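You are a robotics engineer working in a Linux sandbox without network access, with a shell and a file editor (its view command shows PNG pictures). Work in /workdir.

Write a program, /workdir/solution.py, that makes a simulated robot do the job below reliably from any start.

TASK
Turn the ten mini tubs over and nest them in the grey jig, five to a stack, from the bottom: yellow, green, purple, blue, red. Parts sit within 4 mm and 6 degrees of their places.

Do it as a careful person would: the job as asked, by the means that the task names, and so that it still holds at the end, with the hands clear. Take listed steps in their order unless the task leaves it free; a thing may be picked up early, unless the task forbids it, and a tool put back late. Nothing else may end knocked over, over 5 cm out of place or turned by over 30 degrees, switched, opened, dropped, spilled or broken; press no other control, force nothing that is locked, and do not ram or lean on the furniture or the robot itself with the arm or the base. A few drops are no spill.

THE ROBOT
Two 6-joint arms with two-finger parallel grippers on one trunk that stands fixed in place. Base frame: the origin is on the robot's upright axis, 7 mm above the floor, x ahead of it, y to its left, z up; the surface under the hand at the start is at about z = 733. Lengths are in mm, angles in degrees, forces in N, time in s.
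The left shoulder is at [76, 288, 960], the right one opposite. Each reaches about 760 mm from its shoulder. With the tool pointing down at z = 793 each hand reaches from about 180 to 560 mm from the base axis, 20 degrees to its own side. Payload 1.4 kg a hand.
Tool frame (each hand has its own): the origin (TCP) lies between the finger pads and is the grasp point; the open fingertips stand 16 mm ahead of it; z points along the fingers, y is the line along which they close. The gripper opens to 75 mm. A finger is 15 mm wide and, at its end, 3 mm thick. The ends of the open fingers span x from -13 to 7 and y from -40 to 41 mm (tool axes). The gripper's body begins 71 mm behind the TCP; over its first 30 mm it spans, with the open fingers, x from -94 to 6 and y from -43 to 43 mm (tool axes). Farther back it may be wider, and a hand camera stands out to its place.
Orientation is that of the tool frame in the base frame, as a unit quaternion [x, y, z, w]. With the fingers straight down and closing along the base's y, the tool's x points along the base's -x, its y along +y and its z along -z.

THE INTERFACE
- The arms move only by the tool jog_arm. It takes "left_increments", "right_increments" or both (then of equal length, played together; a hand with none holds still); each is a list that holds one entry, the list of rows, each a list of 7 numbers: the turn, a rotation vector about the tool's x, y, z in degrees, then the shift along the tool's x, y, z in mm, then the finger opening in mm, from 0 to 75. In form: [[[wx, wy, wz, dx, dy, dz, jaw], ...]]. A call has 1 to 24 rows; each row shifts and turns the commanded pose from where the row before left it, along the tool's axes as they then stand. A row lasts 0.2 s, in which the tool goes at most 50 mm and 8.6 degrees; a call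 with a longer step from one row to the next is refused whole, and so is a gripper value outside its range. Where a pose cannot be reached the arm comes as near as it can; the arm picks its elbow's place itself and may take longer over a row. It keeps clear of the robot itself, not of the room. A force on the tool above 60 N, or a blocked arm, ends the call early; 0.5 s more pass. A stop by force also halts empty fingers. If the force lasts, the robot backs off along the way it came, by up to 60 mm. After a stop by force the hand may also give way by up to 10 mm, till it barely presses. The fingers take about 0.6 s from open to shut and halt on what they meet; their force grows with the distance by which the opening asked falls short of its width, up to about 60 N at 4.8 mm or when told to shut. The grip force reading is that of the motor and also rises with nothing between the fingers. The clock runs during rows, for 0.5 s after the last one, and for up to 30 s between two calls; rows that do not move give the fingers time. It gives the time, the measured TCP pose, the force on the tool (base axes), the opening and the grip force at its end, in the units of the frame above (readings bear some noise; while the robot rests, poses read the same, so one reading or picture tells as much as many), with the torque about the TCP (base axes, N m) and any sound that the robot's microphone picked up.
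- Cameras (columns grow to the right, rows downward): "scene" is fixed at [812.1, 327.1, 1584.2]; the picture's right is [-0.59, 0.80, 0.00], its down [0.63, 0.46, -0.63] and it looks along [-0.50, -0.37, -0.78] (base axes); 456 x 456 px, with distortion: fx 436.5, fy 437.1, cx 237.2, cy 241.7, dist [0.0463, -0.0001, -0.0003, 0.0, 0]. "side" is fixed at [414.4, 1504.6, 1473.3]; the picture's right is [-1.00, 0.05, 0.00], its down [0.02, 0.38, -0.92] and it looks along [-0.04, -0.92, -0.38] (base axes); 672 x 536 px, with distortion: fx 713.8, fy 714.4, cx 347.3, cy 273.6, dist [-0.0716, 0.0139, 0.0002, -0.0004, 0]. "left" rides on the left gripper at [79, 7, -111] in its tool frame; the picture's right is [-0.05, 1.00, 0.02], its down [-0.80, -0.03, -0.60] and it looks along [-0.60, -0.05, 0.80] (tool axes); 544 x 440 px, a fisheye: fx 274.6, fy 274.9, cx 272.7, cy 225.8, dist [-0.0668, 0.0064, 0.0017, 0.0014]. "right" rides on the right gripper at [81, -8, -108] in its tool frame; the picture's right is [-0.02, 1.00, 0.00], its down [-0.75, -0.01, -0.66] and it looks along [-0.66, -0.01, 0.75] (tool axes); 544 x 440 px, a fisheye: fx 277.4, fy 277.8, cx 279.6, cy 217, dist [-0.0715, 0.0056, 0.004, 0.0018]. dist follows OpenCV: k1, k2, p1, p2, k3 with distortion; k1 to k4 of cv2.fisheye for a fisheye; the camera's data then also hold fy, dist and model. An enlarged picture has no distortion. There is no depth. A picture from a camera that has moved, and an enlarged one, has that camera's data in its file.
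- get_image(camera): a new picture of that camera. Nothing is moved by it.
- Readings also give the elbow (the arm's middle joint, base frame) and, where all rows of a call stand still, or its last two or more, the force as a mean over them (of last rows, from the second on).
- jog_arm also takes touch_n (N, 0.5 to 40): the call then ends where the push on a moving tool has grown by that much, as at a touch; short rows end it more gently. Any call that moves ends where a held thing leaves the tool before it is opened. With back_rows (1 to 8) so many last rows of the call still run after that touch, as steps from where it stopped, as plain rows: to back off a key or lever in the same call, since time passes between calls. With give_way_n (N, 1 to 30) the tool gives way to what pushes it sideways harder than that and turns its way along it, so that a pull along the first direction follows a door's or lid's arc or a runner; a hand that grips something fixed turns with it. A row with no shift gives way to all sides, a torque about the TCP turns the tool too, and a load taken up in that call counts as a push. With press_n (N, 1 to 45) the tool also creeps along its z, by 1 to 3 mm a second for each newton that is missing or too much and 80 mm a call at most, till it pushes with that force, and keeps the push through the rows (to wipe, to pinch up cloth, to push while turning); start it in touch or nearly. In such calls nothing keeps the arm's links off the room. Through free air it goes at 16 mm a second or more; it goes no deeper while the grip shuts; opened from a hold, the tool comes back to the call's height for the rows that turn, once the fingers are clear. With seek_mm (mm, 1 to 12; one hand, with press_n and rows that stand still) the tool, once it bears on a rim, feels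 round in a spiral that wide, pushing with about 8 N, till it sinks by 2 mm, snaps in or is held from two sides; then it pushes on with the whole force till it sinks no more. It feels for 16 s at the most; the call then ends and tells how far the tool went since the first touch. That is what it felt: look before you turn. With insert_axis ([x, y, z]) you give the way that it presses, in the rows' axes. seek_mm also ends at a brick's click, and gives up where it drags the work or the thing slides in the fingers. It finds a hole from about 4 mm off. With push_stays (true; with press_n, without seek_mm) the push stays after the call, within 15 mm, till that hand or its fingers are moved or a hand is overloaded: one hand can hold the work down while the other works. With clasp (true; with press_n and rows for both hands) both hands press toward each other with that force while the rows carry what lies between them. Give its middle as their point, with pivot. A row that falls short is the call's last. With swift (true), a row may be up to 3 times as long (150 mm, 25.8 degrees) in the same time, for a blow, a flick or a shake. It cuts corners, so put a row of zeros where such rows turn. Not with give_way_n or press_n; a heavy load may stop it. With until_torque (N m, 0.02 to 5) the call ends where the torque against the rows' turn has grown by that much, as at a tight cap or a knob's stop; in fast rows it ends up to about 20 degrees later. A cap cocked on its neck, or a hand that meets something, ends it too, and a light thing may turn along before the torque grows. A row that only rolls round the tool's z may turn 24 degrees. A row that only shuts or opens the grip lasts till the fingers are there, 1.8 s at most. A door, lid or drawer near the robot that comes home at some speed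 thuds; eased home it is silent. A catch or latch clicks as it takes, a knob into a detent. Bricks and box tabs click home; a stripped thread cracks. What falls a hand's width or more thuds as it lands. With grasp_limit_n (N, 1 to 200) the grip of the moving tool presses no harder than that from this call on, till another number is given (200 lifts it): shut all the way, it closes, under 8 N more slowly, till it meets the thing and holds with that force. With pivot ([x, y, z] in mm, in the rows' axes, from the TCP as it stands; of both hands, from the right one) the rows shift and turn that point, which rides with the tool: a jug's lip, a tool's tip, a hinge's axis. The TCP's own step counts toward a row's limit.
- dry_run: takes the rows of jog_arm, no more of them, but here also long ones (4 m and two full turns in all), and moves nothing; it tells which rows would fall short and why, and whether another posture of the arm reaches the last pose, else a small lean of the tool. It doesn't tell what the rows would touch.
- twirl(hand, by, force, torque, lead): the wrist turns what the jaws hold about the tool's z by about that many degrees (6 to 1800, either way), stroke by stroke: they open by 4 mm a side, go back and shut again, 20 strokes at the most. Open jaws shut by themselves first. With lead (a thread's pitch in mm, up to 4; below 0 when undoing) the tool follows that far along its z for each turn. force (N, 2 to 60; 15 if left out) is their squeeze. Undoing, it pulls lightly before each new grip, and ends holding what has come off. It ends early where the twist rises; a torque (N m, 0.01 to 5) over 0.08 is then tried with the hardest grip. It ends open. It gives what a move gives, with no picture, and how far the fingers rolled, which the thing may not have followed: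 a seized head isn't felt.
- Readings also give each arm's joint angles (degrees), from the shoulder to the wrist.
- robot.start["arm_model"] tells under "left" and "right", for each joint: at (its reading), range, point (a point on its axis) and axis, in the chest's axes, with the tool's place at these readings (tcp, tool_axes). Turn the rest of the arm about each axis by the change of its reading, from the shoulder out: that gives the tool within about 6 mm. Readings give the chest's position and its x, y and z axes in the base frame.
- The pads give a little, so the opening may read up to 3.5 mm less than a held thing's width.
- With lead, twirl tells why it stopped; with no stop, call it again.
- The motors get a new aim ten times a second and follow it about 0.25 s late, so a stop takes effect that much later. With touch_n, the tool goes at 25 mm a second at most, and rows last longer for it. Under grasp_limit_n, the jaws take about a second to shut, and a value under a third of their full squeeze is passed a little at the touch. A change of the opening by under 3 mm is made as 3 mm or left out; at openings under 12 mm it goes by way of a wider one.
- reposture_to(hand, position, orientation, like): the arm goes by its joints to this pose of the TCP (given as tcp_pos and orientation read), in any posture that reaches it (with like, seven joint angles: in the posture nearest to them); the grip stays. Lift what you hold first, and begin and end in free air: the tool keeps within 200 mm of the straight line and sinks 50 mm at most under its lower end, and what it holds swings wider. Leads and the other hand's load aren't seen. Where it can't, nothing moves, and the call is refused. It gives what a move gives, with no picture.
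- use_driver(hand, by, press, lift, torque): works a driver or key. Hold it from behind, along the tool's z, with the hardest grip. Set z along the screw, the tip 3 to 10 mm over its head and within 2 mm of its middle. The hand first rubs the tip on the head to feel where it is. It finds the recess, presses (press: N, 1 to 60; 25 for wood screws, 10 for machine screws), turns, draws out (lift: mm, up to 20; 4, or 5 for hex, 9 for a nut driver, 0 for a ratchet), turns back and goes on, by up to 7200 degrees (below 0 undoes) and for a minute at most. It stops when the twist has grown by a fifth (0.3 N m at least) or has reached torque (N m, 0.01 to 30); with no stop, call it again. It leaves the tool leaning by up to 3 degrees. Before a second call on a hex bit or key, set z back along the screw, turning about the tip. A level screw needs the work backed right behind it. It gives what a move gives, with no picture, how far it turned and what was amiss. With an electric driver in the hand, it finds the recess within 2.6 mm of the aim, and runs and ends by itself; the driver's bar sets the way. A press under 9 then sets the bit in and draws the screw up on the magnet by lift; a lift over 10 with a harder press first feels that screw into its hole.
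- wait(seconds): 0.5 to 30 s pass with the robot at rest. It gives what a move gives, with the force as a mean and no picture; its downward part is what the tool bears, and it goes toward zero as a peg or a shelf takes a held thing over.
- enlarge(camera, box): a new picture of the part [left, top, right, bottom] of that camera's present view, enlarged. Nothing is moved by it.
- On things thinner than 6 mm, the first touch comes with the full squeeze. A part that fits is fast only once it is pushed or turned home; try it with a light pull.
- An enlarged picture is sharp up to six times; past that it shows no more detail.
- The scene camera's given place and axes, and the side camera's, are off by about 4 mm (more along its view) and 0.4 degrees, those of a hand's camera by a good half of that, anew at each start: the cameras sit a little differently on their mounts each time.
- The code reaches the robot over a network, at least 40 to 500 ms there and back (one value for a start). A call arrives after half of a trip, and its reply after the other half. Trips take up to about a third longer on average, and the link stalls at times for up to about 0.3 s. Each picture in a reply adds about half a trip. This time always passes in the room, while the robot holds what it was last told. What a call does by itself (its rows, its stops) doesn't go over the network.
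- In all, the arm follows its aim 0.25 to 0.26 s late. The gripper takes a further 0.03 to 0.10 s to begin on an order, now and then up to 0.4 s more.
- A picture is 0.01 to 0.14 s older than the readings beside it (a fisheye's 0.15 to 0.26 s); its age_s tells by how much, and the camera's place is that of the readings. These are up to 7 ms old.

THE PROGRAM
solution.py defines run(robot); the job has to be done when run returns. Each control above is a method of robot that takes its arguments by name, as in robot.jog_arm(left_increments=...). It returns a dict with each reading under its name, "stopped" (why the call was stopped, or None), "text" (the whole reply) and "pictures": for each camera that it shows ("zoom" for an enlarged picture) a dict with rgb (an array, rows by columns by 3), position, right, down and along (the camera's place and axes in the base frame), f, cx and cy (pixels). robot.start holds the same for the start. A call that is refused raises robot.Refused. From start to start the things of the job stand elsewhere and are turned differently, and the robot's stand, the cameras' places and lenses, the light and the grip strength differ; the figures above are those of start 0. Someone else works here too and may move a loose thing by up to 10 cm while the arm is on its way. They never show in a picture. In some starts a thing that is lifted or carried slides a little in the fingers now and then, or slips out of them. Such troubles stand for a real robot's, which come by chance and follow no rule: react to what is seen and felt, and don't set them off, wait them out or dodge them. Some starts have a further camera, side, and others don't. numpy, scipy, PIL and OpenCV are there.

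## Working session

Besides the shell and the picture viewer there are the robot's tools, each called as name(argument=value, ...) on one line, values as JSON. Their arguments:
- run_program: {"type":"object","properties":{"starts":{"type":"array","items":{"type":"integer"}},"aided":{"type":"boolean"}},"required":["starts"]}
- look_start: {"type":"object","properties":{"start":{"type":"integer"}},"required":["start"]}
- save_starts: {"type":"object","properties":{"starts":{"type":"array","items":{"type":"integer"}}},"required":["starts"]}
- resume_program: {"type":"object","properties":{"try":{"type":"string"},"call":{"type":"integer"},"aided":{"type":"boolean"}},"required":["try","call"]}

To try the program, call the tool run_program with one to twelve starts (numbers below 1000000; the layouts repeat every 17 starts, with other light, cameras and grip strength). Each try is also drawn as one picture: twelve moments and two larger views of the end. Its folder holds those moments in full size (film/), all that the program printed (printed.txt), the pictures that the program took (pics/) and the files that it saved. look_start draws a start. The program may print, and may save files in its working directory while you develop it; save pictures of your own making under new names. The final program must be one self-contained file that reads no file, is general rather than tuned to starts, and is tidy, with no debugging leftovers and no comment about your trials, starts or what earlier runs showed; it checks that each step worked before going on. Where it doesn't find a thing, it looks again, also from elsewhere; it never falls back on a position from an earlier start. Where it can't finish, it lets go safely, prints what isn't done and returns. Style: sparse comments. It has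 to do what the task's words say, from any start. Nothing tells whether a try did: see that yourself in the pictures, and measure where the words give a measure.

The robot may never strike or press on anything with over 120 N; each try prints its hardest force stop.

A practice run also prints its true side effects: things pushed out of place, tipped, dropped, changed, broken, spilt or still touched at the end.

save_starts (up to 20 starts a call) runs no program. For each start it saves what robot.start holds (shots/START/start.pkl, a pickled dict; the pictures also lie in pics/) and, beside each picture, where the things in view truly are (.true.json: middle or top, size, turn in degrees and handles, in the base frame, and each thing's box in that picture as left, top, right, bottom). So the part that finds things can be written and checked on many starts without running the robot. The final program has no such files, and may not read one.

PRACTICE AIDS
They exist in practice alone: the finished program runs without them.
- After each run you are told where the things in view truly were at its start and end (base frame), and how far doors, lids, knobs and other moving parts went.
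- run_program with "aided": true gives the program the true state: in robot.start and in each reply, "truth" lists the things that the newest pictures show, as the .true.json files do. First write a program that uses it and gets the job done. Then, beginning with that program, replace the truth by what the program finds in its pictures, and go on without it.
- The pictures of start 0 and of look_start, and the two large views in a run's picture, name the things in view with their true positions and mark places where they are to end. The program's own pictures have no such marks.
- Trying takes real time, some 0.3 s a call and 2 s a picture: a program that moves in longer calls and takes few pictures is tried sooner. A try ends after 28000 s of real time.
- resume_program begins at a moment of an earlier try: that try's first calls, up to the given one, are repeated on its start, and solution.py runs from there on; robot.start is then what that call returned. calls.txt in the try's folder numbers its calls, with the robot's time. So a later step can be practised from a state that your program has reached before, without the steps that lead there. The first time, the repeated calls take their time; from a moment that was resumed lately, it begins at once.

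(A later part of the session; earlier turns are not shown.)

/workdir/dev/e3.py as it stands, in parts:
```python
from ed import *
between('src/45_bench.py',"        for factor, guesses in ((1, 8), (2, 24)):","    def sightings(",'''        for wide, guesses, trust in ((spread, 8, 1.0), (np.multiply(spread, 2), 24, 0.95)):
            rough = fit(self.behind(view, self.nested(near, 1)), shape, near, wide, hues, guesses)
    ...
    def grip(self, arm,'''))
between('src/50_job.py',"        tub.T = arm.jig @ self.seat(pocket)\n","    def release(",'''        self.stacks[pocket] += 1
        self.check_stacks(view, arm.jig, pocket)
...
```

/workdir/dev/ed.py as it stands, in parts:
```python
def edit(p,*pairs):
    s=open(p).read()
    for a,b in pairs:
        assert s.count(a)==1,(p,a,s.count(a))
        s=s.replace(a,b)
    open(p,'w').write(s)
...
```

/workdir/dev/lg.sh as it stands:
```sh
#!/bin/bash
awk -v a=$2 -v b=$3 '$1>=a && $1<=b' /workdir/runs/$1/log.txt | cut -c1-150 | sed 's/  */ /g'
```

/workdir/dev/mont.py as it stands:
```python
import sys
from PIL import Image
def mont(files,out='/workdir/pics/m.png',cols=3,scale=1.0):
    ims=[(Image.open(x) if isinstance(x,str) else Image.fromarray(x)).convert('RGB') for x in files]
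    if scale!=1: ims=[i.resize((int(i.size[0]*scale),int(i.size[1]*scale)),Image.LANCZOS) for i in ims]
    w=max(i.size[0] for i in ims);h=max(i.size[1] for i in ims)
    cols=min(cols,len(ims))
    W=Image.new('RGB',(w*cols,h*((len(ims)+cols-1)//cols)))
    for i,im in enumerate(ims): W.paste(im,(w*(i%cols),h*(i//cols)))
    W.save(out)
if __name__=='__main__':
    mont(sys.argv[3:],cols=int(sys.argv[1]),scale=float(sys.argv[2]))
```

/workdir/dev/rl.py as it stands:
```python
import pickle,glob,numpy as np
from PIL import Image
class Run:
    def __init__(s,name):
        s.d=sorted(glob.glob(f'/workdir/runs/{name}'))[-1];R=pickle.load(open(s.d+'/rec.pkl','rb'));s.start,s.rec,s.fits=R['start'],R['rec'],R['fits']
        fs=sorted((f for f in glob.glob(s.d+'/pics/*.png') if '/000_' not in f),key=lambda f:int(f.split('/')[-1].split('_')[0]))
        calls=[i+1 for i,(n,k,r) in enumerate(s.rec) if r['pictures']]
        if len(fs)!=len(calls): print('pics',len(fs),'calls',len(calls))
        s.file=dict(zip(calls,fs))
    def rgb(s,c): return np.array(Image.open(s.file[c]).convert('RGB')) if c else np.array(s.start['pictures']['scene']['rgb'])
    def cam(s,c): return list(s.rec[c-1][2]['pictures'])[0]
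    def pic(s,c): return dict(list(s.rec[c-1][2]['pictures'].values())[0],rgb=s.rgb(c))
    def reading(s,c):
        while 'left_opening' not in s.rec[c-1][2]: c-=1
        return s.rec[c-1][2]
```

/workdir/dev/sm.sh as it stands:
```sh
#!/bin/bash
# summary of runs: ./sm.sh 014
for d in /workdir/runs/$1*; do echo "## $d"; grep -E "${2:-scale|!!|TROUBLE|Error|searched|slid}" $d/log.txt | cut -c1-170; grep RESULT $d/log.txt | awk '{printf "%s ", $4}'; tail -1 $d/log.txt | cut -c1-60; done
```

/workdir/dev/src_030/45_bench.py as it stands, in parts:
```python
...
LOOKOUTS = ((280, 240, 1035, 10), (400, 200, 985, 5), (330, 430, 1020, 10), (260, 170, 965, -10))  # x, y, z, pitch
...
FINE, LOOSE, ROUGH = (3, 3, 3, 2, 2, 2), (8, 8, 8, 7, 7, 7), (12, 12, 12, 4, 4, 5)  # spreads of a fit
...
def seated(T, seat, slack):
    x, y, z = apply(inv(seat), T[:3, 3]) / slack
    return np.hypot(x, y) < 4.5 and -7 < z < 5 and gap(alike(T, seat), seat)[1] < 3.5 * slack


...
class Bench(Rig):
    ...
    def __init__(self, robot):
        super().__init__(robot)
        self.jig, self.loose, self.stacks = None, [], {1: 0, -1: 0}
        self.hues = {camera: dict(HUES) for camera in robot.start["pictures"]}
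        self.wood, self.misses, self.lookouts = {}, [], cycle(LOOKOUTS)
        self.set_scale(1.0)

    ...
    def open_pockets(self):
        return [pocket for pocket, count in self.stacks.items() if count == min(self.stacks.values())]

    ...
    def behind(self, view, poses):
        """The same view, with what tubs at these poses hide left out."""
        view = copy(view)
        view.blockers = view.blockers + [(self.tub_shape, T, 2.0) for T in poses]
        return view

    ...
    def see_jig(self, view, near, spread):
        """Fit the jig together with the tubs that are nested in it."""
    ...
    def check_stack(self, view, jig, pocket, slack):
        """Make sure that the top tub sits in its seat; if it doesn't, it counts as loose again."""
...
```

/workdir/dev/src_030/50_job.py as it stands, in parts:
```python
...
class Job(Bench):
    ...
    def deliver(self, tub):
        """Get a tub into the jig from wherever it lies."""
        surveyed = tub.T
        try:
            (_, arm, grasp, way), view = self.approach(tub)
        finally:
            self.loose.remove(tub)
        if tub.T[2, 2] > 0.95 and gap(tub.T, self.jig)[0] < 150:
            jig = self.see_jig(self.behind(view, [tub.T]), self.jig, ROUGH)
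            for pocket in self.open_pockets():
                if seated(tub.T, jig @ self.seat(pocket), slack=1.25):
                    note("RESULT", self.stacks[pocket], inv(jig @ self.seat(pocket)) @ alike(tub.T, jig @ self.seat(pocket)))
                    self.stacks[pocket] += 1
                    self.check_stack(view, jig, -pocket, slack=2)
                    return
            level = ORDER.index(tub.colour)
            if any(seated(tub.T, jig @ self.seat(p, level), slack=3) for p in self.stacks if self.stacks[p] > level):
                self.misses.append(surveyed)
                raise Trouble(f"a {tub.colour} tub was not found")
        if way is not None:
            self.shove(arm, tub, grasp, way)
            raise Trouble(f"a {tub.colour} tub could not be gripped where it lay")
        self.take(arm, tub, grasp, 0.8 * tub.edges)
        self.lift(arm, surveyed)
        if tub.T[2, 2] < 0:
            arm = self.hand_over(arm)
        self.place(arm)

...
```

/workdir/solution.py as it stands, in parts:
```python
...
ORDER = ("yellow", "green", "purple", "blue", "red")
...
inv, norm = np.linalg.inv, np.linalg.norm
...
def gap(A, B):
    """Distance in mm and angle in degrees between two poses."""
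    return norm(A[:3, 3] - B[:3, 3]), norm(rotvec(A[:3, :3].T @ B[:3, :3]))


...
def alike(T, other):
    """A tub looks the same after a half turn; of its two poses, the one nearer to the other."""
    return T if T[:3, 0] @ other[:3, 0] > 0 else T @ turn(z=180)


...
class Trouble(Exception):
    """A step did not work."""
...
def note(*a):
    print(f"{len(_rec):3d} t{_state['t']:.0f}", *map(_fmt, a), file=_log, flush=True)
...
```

```bash
cd /workdir/dev; ./sm.sh 030 'scale|!!|TROUBLE|Error|searched'
```

```text
## /workdir/runs/030_start216
  5 t5 scale 0.938 jig 0.384 [479.6 -1.2 741.1][0.0 0.0 10.8]
0 0 1 1 2 2 3 3 4 4 309 t661 top 4 [0.3 -0.3 0.6][0.0 -0.0 0.4]
## /workdir/runs/030_start217
  5 t5 scale 1.039 jig 0.415 [419.7 92.7 740.3][-0.0 0.0 8.9]
 73 t169 searched 0.433 0.608 [289.5 6.4 775.4][-131.7 112.5 3.8]
0 0 1 1 2 2 3 3 4 4 313 t695 top 4 [-0.4 0.2 -0.3][0.1 0.1 0.7]
## /workdir/runs/030_start218
  5 t5 scale 0.947 jig 0.509 [467.1 -86.8 740.7][-0.0 -0.0 -13.5]
0 0 1 1 2 2 3 3 4 4 299 t676 top 4 [-0.2 0.2 -0.2][0.1 -0.1 -0.0]
## /workdir/runs/030_start219
  5 t5 scale 1.041 jig 0.446 [550.2 68.8 739.3][-0.1 0.0 10.5]
165 t346 TROUBLE a purple tub is not where it was expected
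0 0 1 1 2 2 3 3 4 4 315 t682 top 4 [-0.0 -0.6 1.2][-0.3 0.6 -0.0]
## /workdir/runs/030_start220
  5 t5 scale 1.079 jig 0.33 [424.2 7.7 740.7][-0.0 -0.0 -8.4]
184 t407 !! jog_arm ['heard: thud', 'stopped in row 6 (right hand): the held thing left the tool; the commanded pose is now the measured one']
186 t409 TROUBLE stopped in row 6 (right hand): the held thing left the tool; the commanded pose is now the measured one
0 0 1 1 2 2 3 3 4 4 325 t751 top 4 [-0.1 -0.2 0.3][0.0 0.2 0.3]
## /workdir/runs/030_start221
  5 t6 scale 1.002 jig 0.49 [403.4 -85.1 739.7][0.0 -0.0 -7.2]
 75 t201 TROUBLE a green tub could not be gripped where it lay
0 0 1 1 2 2 3 3 4 4 316 t824 top 4 [0.2 0.3 0.1][0.6 0.4 0.7]
## /workdir/runs/030_start222
  5 t5 scale 1.06 jig 0.4 [556.1 -2.1 740.5][0.0 0.0 -2.8]
0 0 1 1 2 2 3 3 4 4 308 t666 top 4 [-0.2 0.1 -0.1][0.4 0.0 0.6]
## /workdir/runs/030_start223
  5 t6 scale 0.998 jig 0.46 [566.2 -119.1 738.9][0.1 0.1 -12.5]
193 t427 TROUBLE a blue tub is not where it was expected
0 0 1 1 2 2 3 3 4 4 323 t762 top 4 [0.6 -1.6 0.2][2.6 -0.5 0.7]
## /workdir/runs/030_start224
  5 t6 scale 1.033 jig 0.406 [549.0 7.4 740.3][-0.0 0.0 0.0]
201 t488 searched 0.289 0.659 [412.6 -193.1 759.4][-173.5 19.9 -0.3]
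257 t639 TROUBLE a blue tub does not sit in its seat
262 t650 searched 0.327 0.459 [563.1 -20.9 816.4][2.2 -9.5 175.1]
0 0 1 1 2 2 3 3 3 4 4 325 t827 top 4 [0.2 -0.3 0.8][0.2 -0.6 -0.1]
## /workdir/runs/030_start225
  5 t5 scale 0.938 jig 0.433 [382.8 -0.1 740.3][0.0 0.0 -3.6]
 76 t181 TROUBLE a green tub could not be gripped where it lay
275 t639 TROUBLE a red tub could not be gripped where it lay
0 0 1 1 2 2 3 3 4 4 341 t830 top 4 [-0.2 0.3 -0.2][0.7 -0.4 -0.2]
## /workdir/runs/030_start226
  5 t5 scale 1.081 jig 0.458 [516.8 53.1 740.7][-0.0 0.0 11.1]
 36 t96 searched 0.174 0.542 [673.0 -357.7 784.4][3.5 176.0 -4.0]
 69 t168 searched 0.388 0.575 [362.6 -5.7 772.1][-126.4 123.1 -3.9]
185 t425 searched 0.395 0.638 [394.1 -180.5 765.2][-8.5 176.5 -2.9]
0 0 1 1 2 2 3 3 4 4 297 t707 top 4 [-0.8 0.7 -0.3][0.0 0.2 -1.0]
## /workdir/runs/030_start227
  5 t6 scale 1.065 jig 0.449 [429.3 35.3 740.9][0.0 0.0 10.9]
233 t544 searched 0.436 0.436 [247.5 89.5 760.6][151.9 -88.8 1.4]
0 0 1 1 2 2 3 3 4 4 287 t686 top 4 [0.2 0.3 0.1][0.8 -0.3 0.4]
```

```bash
cd /workdir/dev; ./lg.sh 030_start224 248 272 | cut -c1-120; cat ov.py | head -30; rm -f ../pics/m.png; python3 ov.py 030_start224 257 262
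```

```text
249 t617 fit see_load tub 0.651 0.762 0.673 [-1.8 1.9 1.0][2.5 0.7 -1.0]
249 t617 fit offset jig 0.468 0.646 0.761 [2.8 1.8 3.8][0.9 -0.2 1.6]
249 t617 fit offset jig 0.469 0.646 0.761 [0.0 0.0 0.0][0.0 -0.0 0.0]
249 t617 fit check_stack tub 0.635 0.785 0.581 [-0.7 0.5 -1.4][0.5 -0.6 -0.0]
249 t617 top 2 [-0.7 0.5 -1.4][0.5 -0.6 -0.0]
249 t617 over seat [5.3 0.1 83.0][3.4 -0.6 -2.1]
251 t622 fit see_load tub 0.641 0.762 0.677 [-0.0 -0.0 -0.1][-0.1 -0.0 -0.0]
251 t622 fit offset jig 0.436 0.612 0.791 [1.9 -4.9 1.5][0.1 0.1 -0.1]
251 t622 fit offset jig 0.442 0.612 0.791 [0.0 -0.0 0.0][-0.0 -0.0 -0.0]
251 t622 fit offset jig 0.44 0.613 0.791 [2.0 -4.9 1.5][0.1 0.0 -0.1]
251 t622 fit offset jig 0.443 0.613 0.791 [-0.0 -0.0 0.0][-0.0 -0.0 -0.0]
251 t622 over seat [4.1 -5.8 47.6][-0.3 -0.2 -0.0]
253 t629 fit see_load tub 0.649 0.778 0.677 [0.3 0.2 0.0][0.1 -0.0 -0.1]
253 t629 fit offset jig 0.45 0.628 0.794 [0.0 0.6 0.7][-0.3 0.2 -0.3]
253 t629 fit offset jig 0.45 0.628 0.794 [0.0 0.0 0.0][0.0 -0.0 0.0]
253 t629 over seat [-0.2 1.9 47.6][-0.1 -0.0 0.0]
257 t639 fit place jig 0.489 0.678 0.557 [-5.2 6.6 -1.2][-0.2 0.0 -0.6]
257 t639 fit place jig 0.504 0.681 0.549 [0.2 0.3 -0.4][0.1 -0.1 -0.1]
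257 t639 fit check_stack tub 0.6 0.713 0.807 [-4.9 0.6 -2.6][0.2 -0.4 1.1]
257 t639 RESULT 3 [-4.9 0.6 -2.6][0.2 -0.4 1.1]
257 t639 TROUBLE a blue tub does not sit in its seat
260 t646 ===== blue
260 t646 plan right -0.448 [30.2 41.3 23.6][164.6 -3.3 -29.0] None tub [553.9 -59.0 803.9][-0.7 -0.4 -178.8]
262 t650 fit spot tub 0.327 0.698 0.95 [4.8 -27.9 22.2][-7.6 -0.8 -5.4]
262 t650 fit spot jig 0.324 0.498 0.963 [21.6 43.0 14.2][3.0 2.1 -4.4]
262 t650 fit spot jig 0.393 0.55 0.962 [-0.9 1.1 2.0][3.4 -1.5 -0.5]
262 t650 fit spot jig 0.35 0.499 0.963 [20.1 40.8 22.2][3.6 1.2 -4.5]
262 t650 fit spot jig 0.358 0.52 0.96 [-2.8 -0.9 7.3][1.2 0.7 -0.6]
262 t650 fit sightings tub 0.153 0.321 0.89 [-6.1 -11.0 10.8][-6.1 -1.3 -5.7]
262 t650 fit sightings tub 0.551 0.701 0.755 [6.2 -0.8 3.8][-0.2 -0.5 -0.9]
262 t650 searched 0.327 0.459 [563.1 -20.9 816.4][2.2 -9.5 175.1]
262 t650 fit deliver jig 0.19 0.304 0.674 [31.4 29.6 -27.5][-1.1 -1.3 -5.2]
262 t650 fit deliver jig 0.227 0.351 0.671 [-0.2 -4.1 0.7][-5.4 -0.5 -1.2]
262 t650 fit deliver jig 0.462 0.648 0.818 [20.6 43.8 16.9][6.3 0.5 -5.0]
262 t650 fit deliver jig 0.471 0.648 0.818 [-0.0 -0.0 0.1][0.0 -0.0 -0.0]
262 t650 RESULT 3 [1.0 -0.3 0.4][0.1 -1.0 0.3]
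262 t650 fit check_stack tub 0.536 0.647 0.785 [0.3 -1.2 -0.3][-0.1 -0.6 -1.0]
262 t650 top 3 [0.3 -1.2 -0.3][-0.1 -0.6 -1.0]
262 t650 ===== red
262 t650 plan left 2.946 [-2.2 0.0 -22.7][0.0 -10.0 0.0] None tub [377.5 82.5 764.3][102.1 -146.6 0.5]
265 t670 fit spot tub 0.573 0.692 1 [-17.3 -1.0 1.1][-0.5 -0.8 1.7]
267 t674 fit take tub 0.596 0.684 1 [-1.0 -0.1 -0.5][1.0 0.0 0.1]
267 t674 outside [0.8 -0.5 0.2][-0.9 -0.2 -0.1]
269 t679 gripped 66.7 68.3
270 t679 fit take tub 0.575 0.698 0.895 [0.6 -1.7 -1.1][-0.9 0.3 -0.3]
270 t679 taken [1.3 -3.7 -2.5][-0.5 0.3 -0.7]
270 t679 lift [0.0 0.0 15.0] 0 0
271 t683 meeting [-0.0 -0.1 -0.0 0.2 0.0 -0.0] 20
import sys,numpy as np,cv2
from mont import mont
from rl import Run
k=1;ims=[]
for a in sys.argv[1:]:
    if 'start' in a: R=Run(a);name=a;continue
    if a.startswith('x'): k=float(a[1:]);continue
    c=int(a);im=R.rgb(c)
    if im.shape[0]==440: im=im[:330]
    im=cv2.resize((255*(im/255)**0.75).astype(np.uint8),None,fx=k,fy=k,interpolation=cv2.INTER_CUBIC)
    for kind in ('tub','jig'):
        fs=[f for f in R.fits if f['call']==c and f['kind']==kind]
        if fs:
            f=max(fs,key=lambda f:f['score'][0])
            for x,y in np.round((f['px']+.5)*k-.5).astype(int):
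                if 0<=x<im.shape[1] and 0<=y<im.shape[0]: im[y:y+1+(k>1.2),x:x+1+(k>1.2)]=(255,255,255) if kind=='tub' else (0,255,255)
    cv2.putText(im,f'{name[9:]}:{c}',(5,20),0,0.6,(255,255,0),2);ims.append(im)
mont(ims,cols=min(len(ims),max(1,int(1700/ims[0].shape[1]))))
```

View /workdir/pics/m.png

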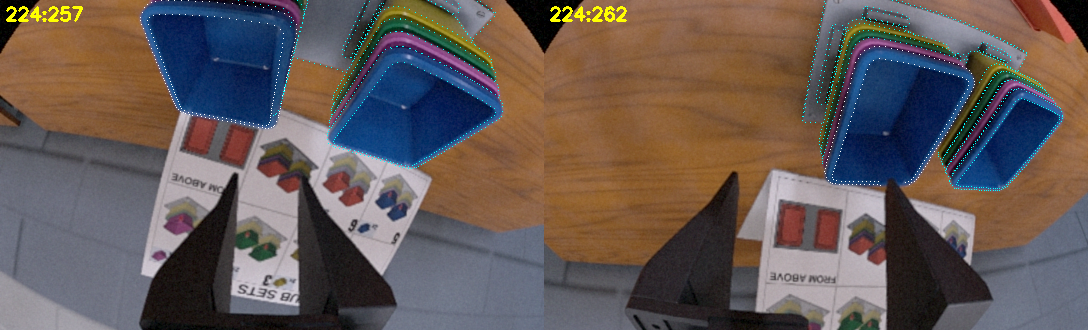

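run_program(starts=[228,229,230,231,232,233,234,235,236,237,238,239])

```text
start 228: the program ran to its end; ended at 685 s after 293 calls; force stops 0; side effects: none; picture: runs/031_start228/film.png
truly, at the start (base frame, mm): mini tub middle [577.0, 140.0, 771.0], turned -19.0 degrees; mini tub middle [490.0, -424.0, 771.0], turned -5.0 degrees; mini tub middle [304.0, -131.0, 771.0], turned -98.0 degrees; mini tub middle [392.0, 325.0, 771.0], turned -10.0 degrees; mini tub middle [384.0, 191.0, 771.0], turned -45.0 degrees; mini tub middle [484.0, -290.0, 771.0], turned -30.0 degrees; mini tub middle [298.0, -265.0, 771.0], turned -14.0 degrees; mini tub middle [658.0, 249.0, 771.0], turned -30.0 degrees; mini tub middle [349.0, 23.0, 771.0], turned -91.0 degrees; mini tub middle [302.0, -402.0, 771.0], turned 3.0 degrees
truly, at the end (base frame, mm): mini tub middle [483.0, -135.0, 777.0], turned -7.0 degrees; mini tub middle [501.0, -5.0, 777.0], turned -8.0 degrees; mini tub middle [501.0, -5.0, 790.0], turned 172.0 degrees; mini tub middle [483.0, -135.0, 790.0], turned -7.0 degrees; mini tub middle [483.0, -135.0, 802.0], turned -7.0 degrees; mini tub middle [501.0, -5.0, 802.0], turned -8.0 degrees; mini tub middle [501.0, -5.0, 815.0], turned -8.0 degrees; mini tub middle [483.0, -135.0, 815.0], turned -7.0 degrees; mini tub middle [483.0, -135.0, 827.0], turned -7.0 degrees; mini tub middle [501.0, -5.0, 827.0], turned -8.0 degrees

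start 229: the program ran to its end; ended at 730 s after 302 calls; force stops 0; side effects: none; picture: runs/031_start229/film.png
truly, at the start (base frame, mm): 
truly, at the end (base frame, mm): mini tub middle [453.0, -36.0, 781.0], turned -1.0 degrees; mini tub middle [454.0, 84.0, 781.0], turned 0.0 degrees; mini tub middle [454.0, 84.0, 793.0], turned -180.0 degrees; mini tub middle [453.0, -36.0, 793.0], turned -1.0 degrees; mini tub middle [453.0, -36.0, 804.0], turned -1.0 degrees; mini tub middle [454.0, 84.0, 804.0], turned 0.0 degrees; mini tub middle [454.0, 84.0, 815.0], turned 0.0 degrees; mini tub middle [453.0, -36.0, 815.0], turned -1.0 degrees; mini tub middle [453.0, -36.0, 826.0], turned -1.0 degrees; mini tub middle [454.0, 84.0, 827.0], turned 0.0 degrees

start 230: the program ran to its end; ended at 661 s after 304 calls; force stops 0; side effects: none; picture: runs/031_start230/film.png
truly, at the start (base frame, mm): 
truly, at the end (base frame, mm): mini tub middle [523.0, 59.0, 774.0], turned 13.0 degrees; mini tub middle [496.0, 175.0, 774.0], turned 13.0 degrees; mini tub middle [496.0, 175.0, 785.0], turned -167.0 degrees; mini tub middle [523.0, 59.0, 785.0], turned 13.0 degrees; mini tub middle [523.0, 59.0, 797.0], turned 13.0 degrees; mini tub middle [496.0, 175.0, 796.0], turned 13.0 degrees; mini tub middle [496.0, 175.0, 808.0], turned 13.0 degrees; mini tub middle [523.0, 59.0, 808.0], turned 13.0 degrees; mini tub middle [496.0, 175.0, 819.0], turned -167.0 degrees; mini tub middle [523.0, 59.0, 820.0], turned 13.0 degrees

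start 231: the program ran to its end; ended at 923 s after 337 calls; force stops 0; side effects: none; picture: runs/031_start231/film.png
truly, at the start (base frame, mm): 
truly, at the end (base frame, mm): mini tub middle [382.0, -81.0, 775.0], turned -7.0 degrees; mini tub middle [399.0, 48.0, 775.0], turned -7.0 degrees; mini tub middle [399.0, 48.0, 788.0], turned 173.0 degrees; mini tub middle [382.0, -81.0, 788.0], turned -7.0 degrees; mini tub middle [382.0, -81.0, 800.0], turned -7.0 degrees; mini tub middle [399.0, 48.0, 800.0], turned -7.0 degrees; mini tub middle [399.0, 48.0, 813.0], turned -7.0 degrees; mini tub middle [382.0, -81.0, 813.0], turned -7.0 degrees; mini tub middle [382.0, -81.0, 825.0], turned -7.0 degrees; mini tub middle [399.0, 48.0, 825.0], turned -7.0 degrees

start 232: the program ran to its end; ended at 689 s after 298 calls; force stops 0; side effects: none; picture: runs/031_start232/film.png
truly, at the start (base frame, mm): 
truly, at the end (base frame, mm): mini tub middle [477.0, -133.0, 771.0], turned -11.0 degrees; mini tub middle [499.0, -6.0, 771.0], turned -11.0 degrees; mini tub middle [499.0, -6.0, 783.0], turned 169.0 degrees; mini tub middle [477.0, -133.0, 783.0], turned -11.0 degrees; mini tub middle [477.0, -133.0, 795.0], turned -11.0 degrees; mini tub middle [499.0, -6.0, 795.0], turned -11.0 degrees; mini tub middle [499.0, -6.0, 807.0], turned -11.0 degrees; mini tub middle [477.0, -133.0, 808.0], turned -11.0 degrees; mini tub middle [477.0, -133.0, 820.0], turned 169.0 degrees; mini tub middle [499.0, -6.0, 820.0], turned -11.0 degrees

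start 233: the program ran to its end; ended at 677 s after 300 calls; force stops 0; side effects: none; picture: runs/031_start233/film.png
truly, at the start (base frame, mm): 
truly, at the end (base frame, mm): mini tub middle [493.0, -60.0, 770.0], turned 10.0 degrees; mini tub middle [470.0, 61.0, 770.0], turned 10.0 degrees; mini tub middle [470.0, 61.0, 782.0], turned -170.0 degrees; mini tub middle [493.0, -60.0, 782.0], turned 10.0 degrees; mini tub middle [493.0, -60.0, 793.0], turned 10.0 degrees; mini tub middle [470.0, 61.0, 793.0], turned 10.0 degrees; mini tub middle [470.0, 61.0, 805.0], turned 10.0 degrees; mini tub middle [493.0, -60.0, 805.0], turned 10.0 degrees; mini tub middle [493.0, -60.0, 817.0], turned 10.0 degrees; mini tub middle [470.0, 61.0, 817.0], turned 10.0 degrees

start 234: the program ran to its end; ended at 748 s after 308 calls; force stops 0; side effects: none; picture: runs/031_start234/film.png
truly, at the start (base frame, mm): 
truly, at the end (base frame, mm): mini tub middle [433.0, 39.0, 778.0], turned 10.0 degrees; mini tub middle [412.0, 169.0, 778.0], turned 9.0 degrees; mini tub middle [412.0, 169.0, 790.0], turned -171.0 degrees; mini tub middle [433.0, 39.0, 790.0], turned 10.0 degrees; mini tub middle [433.0, 39.0, 803.0], turned 10.0 degrees; mini tub middle [412.0, 169.0, 803.0], turned 9.0 degrees; mini tub middle [412.0, 169.0, 815.0], turned 9.0 degrees; mini tub middle [433.0, 39.0, 815.0], turned 10.0 degrees; mini tub middle [433.0, 39.0, 828.0], turned 10.0 degrees; mini tub middle [412.0, 169.0, 828.0], turned 9.0 degrees

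start 235: the program ran to its end; ended at 649 s after 298 calls; force stops 0; side effects: none; picture: runs/031_start235/film.png
truly, at the start (base frame, mm): 
truly, at the end (base frame, mm): mini tub middle [443.0, -145.0, 770.0], turned -13.0 degrees; mini tub middle [471.0, -30.0, 770.0], turned -14.0 degrees; mini tub middle [471.0, -30.0, 782.0], turned 166.0 degrees; mini tub middle [443.0, -145.0, 782.0], turned -13.0 degrees; mini tub middle [443.0, -145.0, 793.0], turned -13.0 degrees; mini tub middle [471.0, -30.0, 793.0], turned -14.0 degrees; mini tub middle [471.0, -30.0, 805.0], turned -14.0 degrees; mini tub middle [443.0, -145.0, 805.0], turned -13.0 degrees; mini tub middle [443.0, -145.0, 816.0], turned 167.0 degrees; mini tub middle [471.0, -30.0, 816.0], turned -14.0 degrees

start 236: the program ran to its end; ended at 760 s after 300 calls; force stops 0; side effects: none; picture: runs/031_start236/film.png
truly, at the start (base frame, mm): 
truly, at the end (base frame, mm): mini tub middle [562.0, -8.0, 774.0], turned 10.0 degrees; mini tub middle [537.0, 121.0, 774.0], turned 10.0 degrees; mini tub middle [537.0, 121.0, 786.0], turned 10.0 degrees; mini tub middle [562.0, -8.0, 786.0], turned 10.0 degrees; mini tub middle [562.0, -8.0, 798.0], turned 10.0 degrees; mini tub middle [537.0, 121.0, 798.0], turned 10.0 degrees; mini tub middle [537.0, 121.0, 811.0], turned 10.0 degrees; mini tub middle [562.0, -8.0, 811.0], turned 10.0 degrees; mini tub middle [562.0, -8.0, 823.0], turned 10.0 degrees; mini tub middle [537.0, 121.0, 823.0], turned 10.0 degrees

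start 237: the program ran to its end; ended at 722 s after 306 calls; force stops 0; side effects: none; picture: runs/031_start237/film.png
truly, at the start (base frame, mm): 
truly, at the end (base frame, mm): mini tub middle [415.0, -60.0, 777.0], turned -8.0 degrees; mini tub middle [434.0, 75.0, 777.0], turned -9.0 degrees; mini tub middle [434.0, 75.0, 790.0], turned 171.0 degrees; mini tub middle [415.0, -60.0, 790.0], turned -8.0 degrees; mini tub middle [415.0, -60.0, 804.0], turned -8.0 degrees; mini tub middle [434.0, 75.0, 804.0], turned -9.0 degrees; mini tub middle [434.0, 75.0, 817.0], turned -9.0 degrees; mini tub middle [415.0, -60.0, 817.0], turned -8.0 degrees; mini tub middle [415.0, -60.0, 830.0], turned -8.0 degrees; mini tub middle [434.0, 75.0, 830.0], turned -9.0 degrees

start 238: the program ran to its end; ended at 777 s after 337 calls; force stops 0; side effects: none; picture: runs/031_start238/film.png
truly, at the start (base frame, mm): 
truly, at the end (base frame, mm): mini tub middle [399.0, -143.0, 767.0], turned -8.0 degrees; mini tub middle [415.0, -17.0, 767.0], turned -8.0 degrees; mini tub middle [415.0, -17.0, 779.0], turned 172.0 degrees; mini tub middle [399.0, -143.0, 779.0], turned -8.0 degrees; mini tub middle [399.0, -143.0, 790.0], turned -8.0 degrees; mini tub middle [415.0, -17.0, 791.0], turned -8.0 degrees; mini tub middle [415.0, -17.0, 803.0], turned -8.0 degrees; mini tub middle [399.0, -143.0, 802.0], turned -8.0 degrees; mini tub middle [399.0, -143.0, 814.0], turned -8.0 degrees; mini tub middle [415.0, -17.0, 815.0], turned -8.0 degrees

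start 239: the program ran to its end; ended at 692 s after 297 calls; force stops 0; side effects: none; picture: runs/031_start239/film.png
truly, at the start (base frame, mm): 
truly, at the end (base frame, mm): mini tub middle [561.0, -81.0, 782.0], turned -3.0 degrees; mini tub middle [567.0, 50.0, 782.0], turned -2.0 degrees; mini tub middle [567.0, 50.0, 795.0], turned 178.0 degrees; mini tub middle [561.0, -81.0, 795.0], turned -3.0 degrees; mini tub middle [561.0, -81.0, 807.0], turned -3.0 degrees; mini tub middle [567.0, 50.0, 807.0], turned -2.0 degrees; mini tub middle [567.0, 50.0, 820.0], turned -2.0 degrees; mini tub middle [561.0, -81.0, 820.0], turned -3.0 degrees; mini tub middle [561.0, -81.0, 832.0], turned -3.0 degrees; mini tub middle [567.0, 50.0, 832.0], turned -2.0 degrees
```

```bash
cd /workdir/dev; ./sm.sh 031 'scale|!!|TROUBLE|Error|searched'
```

```text
## /workdir/runs/031_start228
  5 t5 scale 1.04 jig 0.482 [500.2 -75.3 740.5][-0.0 0.0 -7.2]
0 0 1 1 2 2 3 3 4 4 292 t678 top 4 [-0.0 0.4 -0.3][0.7 -0.4 -0.1]
## /workdir/runs/031_start229
  5 t5 scale 0.963 jig 0.363 [465.7 33.0 740.8][0.0 -0.0 -0.2]
0 0 1 1 2 2 3 3 4 4 301 t724 top 4 [-0.6 0.6 -0.3][0.2 -0.0 -0.9]
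## /workdir/runs/031_start230
  5 t5 scale 0.967 jig 0.496 [509.7 133.9 739.7][-0.0 0.0 12.4]
0 0 1 1 2 2 3 3 4 4 303 t654 top 4 [1.7 2.9 2.4][-0.2 0.2 0.1]
## /workdir/runs/031_start231
  5 t6 scale 1.013 jig 0.546 [388.2 -16.1 741.4][0.1 -0.0 -6.6]
263 t682 TROUBLE a red tub could not be gripped where it lay
0 0 1 1 2 2 3 3 4 4 336 t916 top 4 [-0.3 0.5 -0.6][0.6 -0.5 0.2]
## /workdir/runs/031_start232
  5 t6 scale 1.031 jig 0.463 [493.8 -81.2 739.9][0.0 0.0 -10.1]
0 0 1 1 2 2 3 3 4 4 297 t682 top 4 [-1.1 0.6 -0.1][0.1 0.4 -0.7]
## /workdir/runs/031_start233
  5 t6 scale 0.99 jig 0.476 [482.8 3.7 739.6][-0.1 0.0 10.4]
0 0 1 1 2 2 3 3 4 4 299 t671 top 4 [-0.3 0.1 0.1][-0.1 0.1 -0.6]
## /workdir/runs/031_start234
  5 t5 scale 1.006 jig 0.375 [429.0 106.8 742.0][0.1 0.0 8.5]
0 0 1 1 2 2 3 3 4 4 307 t738 top 4 [-0.8 1.1 -2.6][1.0 -0.9 0.4]
## /workdir/runs/031_start235
  5 t5 scale 0.938 jig 0.499 [455.1 -89.2 741.0][-0.0 0.0 -13.6]
  8 t40 searched 0.21 0.633 [524.2 60.1 772.8][176.8 -17.0 4.1]
0 0 1 1 2 2 3 3 4 4 297 t643 top 4 [-0.1 -0.1 0.2][0.0 0.0 0.2]
## /workdir/runs/031_start236
  5 t6 scale 1.042 jig 0.446 [550.9 62.8 739.1][-0.1 0.0 10.6]
0 0 1 1 2 2 3 3 4 4 299 t753 top 4 [-0.9 1.0 -0.7][0.9 0.1 -0.9]
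## /workdir/runs/031_start237
  5 t5 scale 1.085 jig 0.501 [423.1 -0.2 740.4][-0.1 -0.0 -8.2]
0 0 1 1 2 2 3 3 4 4 305 t716 top 4 [0.1 -0.4 0.6][-0.2 -0.1 -0.1]
## /workdir/runs/031_start238
  5 t5 scale 1.001 jig 0.536 [401.4 -79.4 732.1][0.3 1.3 -6.5]
 80 t183 TROUBLE a green tub could not be gripped where it lay
276 t631 searched 0.378 0.378 [247.5 -11.3 756.9][111.4 -134.9 1.0]
0 0 1 1 2 2 3 3 4 4 336 t771 top 4 [-0.3 0.6 -1.3][0.1 -0.8 -0.2]
## /workdir/runs/031_start239
  5 t6 scale 1.049 jig 0.507 [573.4 -39.9 740.6][-0.0 0.0 -2.5]
0 0 1 1 2 2 3 3 4 4 296 t685 top 4 [-0.5 0.2 -0.1][0.0 -0.0 -0.1]
```

```bash
cd /workdir/dev; sed -i 's/TRIALS/SCATTER/' src/*.py; cat > e.py <<'E'
from ed import *
edit('src/50_job.py',
('''        if tub.T[2, 2] > 0.95 and gap(tub.T, self.jig)[0] < 150:
            jig = self.see_jig(self.behind(view, [tub.T]), self.jig, ROUGH)
            for pocket in self.open_pockets():
                if seated(tub.T, jig @ self.seat(pocket), slack=1.25):
                    note("RESULT", self.stacks[pocket], inv(jig @ self.seat(pocket)) @ alike(tub.T, jig @ self.seat(pocket)))
                    self.stacks[pocket] += 1
                    self.check_stack(view, jig, -pocket, slack=2)
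                    return
            level = ORDER.index(tub.colour)
            if any(seated(tub.T, jig @ self.seat(p, level), slack=3) for p in self.stacks if self.stacks[p] > level):
                self.misses.append(surveyed)
                raise Trouble(f"a {tub.colour} tub was not found")
''','''        if tub.T[2, 2] > 0.95 and gap(tub.T, self.jig)[0] < 150:
            jig, level = self.see_jig(self.behind(view, [tub.T]), self.jig, ROUGH), ORDER.index(tub.colour)
            for pocket, count in self.stacks.items():
                seat = jig @ self.seat(pocket, level)
                if count == level and seated(tub.T, seat, slack=1.25):
                    note("RESULT", level, inv(seat) @ alike(tub.T, seat))
                    self.stacks[pocket] += 1
                    self.check_stack(view, jig, -pocket, slack=2)
                    return
                if count > level and seated(tub.T, seat, slack=3):
                    self.misses.append(surveyed)
                    raise Trouble(f"the second {tub.colour} tub was not found")
'''))
edit('src/45_bench.py',
('''        self.wood, self.misses, self.lookouts = {}, [], cycle(LOOKOUTS)
''','''        self.wood = {}  # the table's hue in each camera
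        self.misses = []  # sightings that a closer look did not bear out
        self.lookouts = cycle(LOOKOUTS)
'''))
E
python3 e.py; ./build.sh final; rm -rf src_032; cp -r src src_032; awk 'length>120' ../solution.py; grep -n -E "note|print|open\(|pickle" ../solution.py; grep -n "#" ../solution.py | cut -c1-150; python3 -m pyflakes ../solution.py 2>&1 | head
```

```text
1341 ../solution.py
unused ['run']
1337:        print(f"Not done: {10 - sum(job.stacks.values())} of the ten tubs are not nested ({trouble}).")
25:# Half sizes at scale 1. A tub's frame is at its middle, x along it, z toward its opening.
37:SQUARE = np.array([0.0, 0, 90, 90, 90, 0])  # the posture in which all joint axes lie along the base's
38:TRAIL = np.array([0.36, 1.35, 1.1, 1.15, 0.95, 0.8])  # degrees by which friction keeps each joint behind its aim
39:TABLE_Z = 735.0  # only roughly; the working heights come from the hand cameras or from touch
174:    shape.crease &= shape.points[:, 2] < (h - 0.005) * scale  # the rim's top is rounded
214:        # The hue circle is stretched from red to yellow, where tubs and wood have to be told apart.
471:        self.friction = np.ones((2, 6))  # as a share of the usual, for either way of turning
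473:        self.jig = None  # where the jig lies by this arm's readings
474:        self.skew = None  # from the camera's pose as read to its true one, at a lookout
663:SHELF = Shape([box((-80, 165), (-428, 428), (800, 862))], spacing=500)  # the slab that carries the arms
664:AREA = (150, 870, -720, 720)  # what either hand may reach
665:MIDDLE = (250, 700, -290, 290)  # what both may reach
666:LOOKOUTS = ((280, 240, 1035, 10), (400, 200, 985, 5), (330, 430, 1020, 10), (260, 170, 965, -10))  # x, y, z, pitch
673:FINE, LOOSE, ROUGH = (3, 3, 3, 2, 2, 2), (8, 8, 8, 7, 7, 7), (12, 12, 12, 4, 4, 5)  # spreads of a fit
674:FAINT, SEEN, SURE, AGREED, CERTAIN = 0.27, 0.36, 0.45, 0.5, 0.6  # scores of a fit
680:        self.squeeze = 0.0  # share of its width by which it gives in a grip
681:        self.edges = 0.0  # share of its edges that showed at the last look
709:        self.wood = {}  # the table's hue in each camera
710:        self.misses = []  # sightings that a closer look did not bear out
958:Plan = namedtuple("Plan", "cost arm grasp way", defaults=[None])  # with a way, the tub is shoved along it
961:PATIENCE = 9  # setbacks in a row
988:        along = np.interp(pitch, (-20, 10, 27, 42), (-15, 20, 28, self.half[0] - 38))  # clear of the end wall
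1140:            points += (surveyed - tub.T)[:3, 3]  # the arm's readings are further off than the survey
python3.13: No module named pyflakes
```

run_program(starts=[240,241,242,243,244,245,246,247,248,249,250,251])

```text
start 240: the program ran to its end; ended at 837 s after 325 calls; force stops 0; side effects: none; picture: runs/032_start240/film.png
truly, at the start (base frame, mm): 
truly, at the end (base frame, mm): mini tub middle [559.0, -173.0, 777.0], turned -12.0 degrees; mini tub middle [585.0, -49.0, 777.0], turned -11.0 degrees; mini tub middle [585.0, -49.0, 789.0], turned 169.0 degrees; mini tub middle [559.0, -173.0, 789.0], turned -12.0 degrees; mini tub middle [559.0, -173.0, 800.0], turned -12.0 degrees; mini tub middle [585.0, -49.0, 801.0], turned -11.0 degrees; mini tub middle [585.0, -49.0, 813.0], turned -11.0 degrees; mini tub middle [559.0, -173.0, 812.0], turned -12.0 degrees; mini tub middle [559.0, -173.0, 824.0], turned 168.0 degrees; mini tub middle [585.0, -49.0, 825.0], turned -11.0 degrees

start 241: the program ran to its end; ended at 649 s after 313 calls; force stops 0; side effects: none; picture: runs/032_start241/film.png
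truly, at the start (base frame, mm): 
truly, at the end (base frame, mm): mini tub middle [552.0, -36.0, 774.0], turned 0.0 degrees; mini tub middle [551.0, 94.0, 774.0], turned 0.0 degrees; mini tub middle [551.0, 94.0, 786.0], turned 180.0 degrees; mini tub middle [552.0, -36.0, 786.0], turned 0.0 degrees; mini tub middle [552.0, -36.0, 798.0], turned 0.0 degrees; mini tub middle [551.0, 94.0, 798.0], turned 0.0 degrees; mini tub middle [551.0, 94.0, 810.0], turned 0.0 degrees; mini tub middle [552.0, -36.0, 810.0], turned 0.0 degrees; mini tub middle [552.0, -36.0, 823.0], turned -180.0 degrees; mini tub middle [551.0, 94.0, 823.0], turned 0.0 degrees

start 242: the program ran to its end; ended at 816 s after 333 calls; force stops 0; side effects: none; picture: runs/032_start242/film.png
truly, at the start (base frame, mm): mini tub middle [459.0, 198.0, 757.0], turned -16.0 degrees; mini tub middle [460.0, -316.0, 757.0], turned -10.0 degrees; mini tub middle [243.0, -46.0, 757.0], turned -87.0 degrees; mini tub middle [255.0, 382.0, 757.0], turned -18.0 degrees; mini tub middle [286.0, 243.0, 757.0], turned 13.0 degrees; mini tub middle [389.0, -176.0, 757.0], turned -1.0 degrees; mini tub middle [241.0, -195.0, 757.0], turned -3.0 degrees; mini tub middle [484.0, 363.0, 757.0], turned -9.0 degrees; mini tub middle [238.0, 105.0, 757.0], turned -95.0 degrees; mini tub middle [285.0, -375.0, 757.0], turned -24.0 degrees; leaflet middle [661.0, -13.0, 873.0], turned -94.0 degrees
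truly, at the end (base frame, mm): mini tub middle [391.0, -55.0, 763.0], turned -4.0 degrees; mini tub middle [399.0, 67.0, 763.0], turned -5.0 degrees; mini tub middle [399.0, 67.0, 774.0], turned 175.0 degrees; mini tub middle [391.0, -55.0, 774.0], turned -4.0 degrees; mini tub middle [391.0, -55.0, 786.0], turned -4.0 degrees; mini tub middle [399.0, 67.0, 786.0], turned -5.0 degrees; mini tub middle [399.0, 67.0, 797.0], turned -5.0 degrees; mini tub middle [391.0, -55.0, 797.0], turned -4.0 degrees; mini tub middle [391.0, -55.0, 809.0], turned -4.0 degrees; mini tub middle [399.0, 67.0, 809.0], turned -5.0 degrees

start 243: the program ran to its end; ended at 678 s after 295 calls; force stops 0; side effects: none; picture: runs/032_start243/film.png
truly, at the start (base frame, mm): 
truly, at the end (base frame, mm): mini tub middle [508.0, 11.0, 785.0], turned 10.0 degrees; mini tub middle [484.0, 141.0, 785.0], turned 11.0 degrees; mini tub middle [484.0, 141.0, 797.0], turned -169.0 degrees; mini tub middle [508.0, 11.0, 797.0], turned 10.0 degrees; mini tub middle [508.0, 11.0, 810.0], turned 10.0 degrees; mini tub middle [484.0, 141.0, 810.0], turned 11.0 degrees; mini tub middle [484.0, 141.0, 822.0], turned 11.0 degrees; mini tub middle [508.0, 11.0, 823.0], turned 10.0 degrees; mini tub middle [508.0, 11.0, 835.0], turned 10.0 degrees; mini tub middle [484.0, 141.0, 835.0], turned 11.0 degrees

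start 244: the program ran to its end; ended at 826 s after 309 calls; force stops 0; side effects: none; picture: runs/032_start244/film.png
truly, at the start (base frame, mm): mini tub middle [437.0, 274.0, 762.0], turned 27.0 degrees; mini tub middle [571.0, -267.0, 762.0], turned 0.0 degrees; mini tub middle [284.0, -69.0, 762.0], turned -76.0 degrees; mini tub middle [224.0, 370.0, 762.0], turned 12.0 degrees; mini tub middle [236.0, 254.0, 762.0], turned 20.0 degrees; mini tub middle [519.0, -141.0, 762.0], turned 16.0 degrees; mini tub middle [329.0, -214.0, 762.0], turned 10.0 degrees; mini tub middle [452.0, 409.0, 762.0], turned 24.0 degrees; mini tub middle [245.0, 101.0, 762.0], turned -60.0 degrees; mini tub middle [359.0, -379.0, 762.0], turned 39.0 degrees; leaflet middle [716.0, 68.0, 864.0], turned -72.0 degrees
truly, at the end (base frame, mm): mini tub middle [436.0, -20.0, 768.0], turned 11.0 degrees; mini tub middle [409.0, 114.0, 768.0], turned 11.0 degrees; mini tub middle [409.0, 114.0, 781.0], turned -169.0 degrees; mini tub middle [436.0, -20.0, 781.0], turned 11.0 degrees; mini tub middle [436.0, -20.0, 794.0], turned 11.0 degrees; mini tub middle [409.0, 114.0, 794.0], turned 11.0 degrees; mini tub middle [409.0, 114.0, 807.0], turned 11.0 degrees; mini tub middle [436.0, -20.0, 807.0], turned 11.0 degrees; mini tub middle [436.0, -20.0, 821.0], turned 11.0 degrees; mini tub middle [409.0, 114.0, 820.0], turned 11.0 degrees

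start 245: the program ran to its end; ended at 796 s after 317 calls; force stops 0; side effects: none; picture: runs/032_start245/film.png
truly, at the start (base frame, mm): mini tub middle [577.0, 140.0, 771.0], turned -19.0 degrees; mini tub middle [490.0, -424.0, 771.0], turned -5.0 degrees; mini tub middle [304.0, -131.0, 771.0], turned -98.0 degrees; mini tub middle [392.0, 325.0, 771.0], turned -10.0 degrees; mini tub middle [384.0, 191.0, 771.0], turned -45.0 degrees; mini tub middle [484.0, -290.0, 771.0], turned -30.0 degrees; mini tub middle [298.0, -265.0, 771.0], turned -14.0 degrees; mini tub middle [658.0, 249.0, 771.0], turned -30.0 degrees; mini tub middle [349.0, 23.0, 771.0], turned -91.0 degrees; mini tub middle [302.0, -402.0, 771.0], turned 3.0 degrees
truly, at the end (base frame, mm): mini tub middle [483.0, -134.0, 777.0], turned -7.0 degrees; mini tub middle [500.0, -3.0, 777.0], turned -8.0 degrees; mini tub middle [500.0, -3.0, 790.0], turned 172.0 degrees; mini tub middle [483.0, -134.0, 790.0], turned -7.0 degrees; mini tub middle [483.0, -134.0, 802.0], turned -7.0 degrees; mini tub middle [500.0, -3.0, 802.0], turned -8.0 degrees; mini tub middle [500.0, -3.0, 815.0], turned -8.0 degrees; mini tub middle [483.0, -134.0, 815.0], turned -7.0 degrees; mini tub middle [483.0, -134.0, 827.0], turned -7.0 degrees; mini tub middle [500.0, -3.0, 827.0], turned -8.0 degrees

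start 246: the program ran to its end; ended at 832 s after 329 calls; force stops 0; side effects: none; picture: runs/032_start246/film.png
truly, at the start (base frame, mm): 
truly, at the end (base frame, mm): mini tub middle [452.0, -35.0, 781.0], turned -1.0 degrees; mini tub middle [453.0, 86.0, 781.0], turned -1.0 degrees; mini tub middle [453.0, 86.0, 793.0], turned 179.0 degrees; mini tub middle [452.0, -35.0, 793.0], turned -1.0 degrees; mini tub middle [452.0, -35.0, 804.0], turned -1.0 degrees; mini tub middle [453.0, 86.0, 804.0], turned -1.0 degrees; mini tub middle [453.0, 86.0, 815.0], turned -1.0 degrees; mini tub middle [452.0, -35.0, 815.0], turned -1.0 degrees; mini tub middle [452.0, -35.0, 827.0], turned -1.0 degrees; mini tub middle [453.0, 86.0, 826.0], turned -1.0 degrees

start 247: the program ran to its end; ended at 848 s after 329 calls; force stops 0; side effects: none; picture: runs/032_start247/film.png
truly, at the start (base frame, mm): 
truly, at the end (base frame, mm): mini tub middle [522.0, 60.0, 774.0], turned 13.0 degrees; mini tub middle [495.0, 175.0, 774.0], turned 14.0 degrees; mini tub middle [495.0, 175.0, 785.0], turned -166.0 degrees; mini tub middle [522.0, 60.0, 785.0], turned 13.0 degrees; mini tub middle [522.0, 60.0, 796.0], turned 13.0 degrees; mini tub middle [495.0, 175.0, 796.0], turned 14.0 degrees; mini tub middle [495.0, 175.0, 808.0], turned 14.0 degrees; mini tub middle [522.0, 60.0, 808.0], turned 13.0 degrees; mini tub middle [495.0, 175.0, 819.0], turned -166.0 degrees; mini tub middle [522.0, 60.0, 819.0], turned 13.0 degrees

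start 248: the program ran to its end; ended at 864 s after 347 calls; force stops 0; side effects: none; picture: runs/032_start248/film.png
truly, at the start (base frame, mm): 
truly, at the end (base frame, mm): mini tub middle [382.0, -79.0, 775.0], turned -7.0 degrees; mini tub middle [399.0, 49.0, 775.0], turned -7.0 degrees; mini tub middle [399.0, 49.0, 788.0], turned 173.0 degrees; mini tub middle [382.0, -79.0, 788.0], turned -7.0 degrees; mini tub middle [382.0, -79.0, 800.0], turned -7.0 degrees; mini tub middle [399.0, 49.0, 800.0], turned -7.0 degrees; mini tub middle [399.0, 49.0, 813.0], turned -7.0 degrees; mini tub middle [382.0, -79.0, 812.0], turned -7.0 degrees; mini tub middle [382.0, -79.0, 825.0], turned -7.0 degrees; mini tub middle [399.0, 49.0, 825.0], turned -7.0 degrees

start 249: the program ran to its end; ended at 1505 s after 255 calls; force stops 0; side effects: none; picture: runs/032_start249/film.png
truly, at the start (base frame, mm): 
truly, at the end (base frame, mm): 
Not done: 9 of the ten tubs are not nested (a yellow tub is out of reach).

start 250: the program ran to its end; ended at 705 s after 311 calls; force stops 0; side effects: none; picture: runs/032_start250/film.png
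truly, at the start (base frame, mm): 
truly, at the end (base frame, mm): mini tub middle [493.0, -60.0, 770.0], turned 11.0 degrees; mini tub middle [470.0, 60.0, 770.0], turned 10.0 degrees; mini tub middle [470.0, 60.0, 782.0], turned -170.0 degrees; mini tub middle [493.0, -60.0, 782.0], turned 11.0 degrees; mini tub middle [493.0, -60.0, 793.0], turned 11.0 degrees; mini tub middle [470.0, 60.0, 793.0], turned 10.0 degrees; mini tub middle [470.0, 60.0, 804.0], turned 10.0 degrees; mini tub middle [493.0, -60.0, 805.0], turned 11.0 degrees; mini tub middle [493.0, -60.0, 817.0], turned 11.0 degrees; mini tub middle [470.0, 60.0, 816.0], turned 10.0 degrees

start 251: the program ran to its end; ended at 701 s after 322 calls; force stops 0; side effects: none; picture: runs/032_start251/film.png
truly, at the start (base frame, mm): 
truly, at the end (base frame, mm): mini tub middle [434.0, 39.0, 778.0], turned 9.0 degrees; mini tub middle [413.0, 169.0, 778.0], turned 9.0 degrees; mini tub middle [413.0, 169.0, 790.0], turned -171.0 degrees; mini tub middle [434.0, 39.0, 790.0], turned 9.0 degrees; mini tub middle [434.0, 39.0, 803.0], turned 9.0 degrees; mini tub middle [413.0, 169.0, 803.0], turned 9.0 degrees; mini tub middle [413.0, 169.0, 815.0], turned 9.0 degrees; mini tub middle [434.0, 39.0, 815.0], turned 9.0 degrees; mini tub middle [434.0, 39.0, 827.0], turned 9.0 degrees; mini tub middle [413.0, 169.0, 828.0], turned 9.0 degrees
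```

```bash
cd /workdir/dev; ls ../runs/032_start249/pics/*.png | xargs -n1 basename | tr '\n' ' ' | sed 's/.png//g' | cut -c1-900; echo; grep -n -B1 reposture ../runs/032_start249/calls.txt | head -20; for d in ../runs/032*; do echo -n "$(basename $d):$(grep -c reposture $d/calls.txt) "; done
```

```text
000_left 000_right 000_scene 000_side 004_scene 005_left 006_right 010_left 013_left 015_left 020_left 026_right 029_right 034_right 042_right 047_right 051_right 053_right 057_right 059_right 063_right 071_scene 072_left 073_right 077_scene 078_left 079_right 083_scene 084_left 085_right 089_scene 090_left 091_right 097_scene 098_left 099_right 103_scene 104_left 105_right 109_scene 110_left 111_right 115_scene 116_left 117_right 123_scene 124_left 125_right 129_scene 130_left 131_right 135_scene 136_left 137_right 141_scene 142_left 143_right 147_left 153_scene 154_left 155_right 159_scene 160_left 161_right 165_scene 166_left 167_right 170_scene 171_left 172_right 178_scene 179_left 180_right 183_scene 184_left 185_right 188_scene 189_left 190_right 193_scene 194_left 195_right 200_scene 201_left 202_right 205_scene 206_left 207_right 210_scene 211_left 212_right 215_scene 216_left 21

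032_start240:0 032_start241:0 032_start242:0 032_start243:0 032_start244:0 032_start245:2 032_start246:0 032_start247:0 032_start248:0 032_start249:0 032_start250:0 032_start251:0 
```

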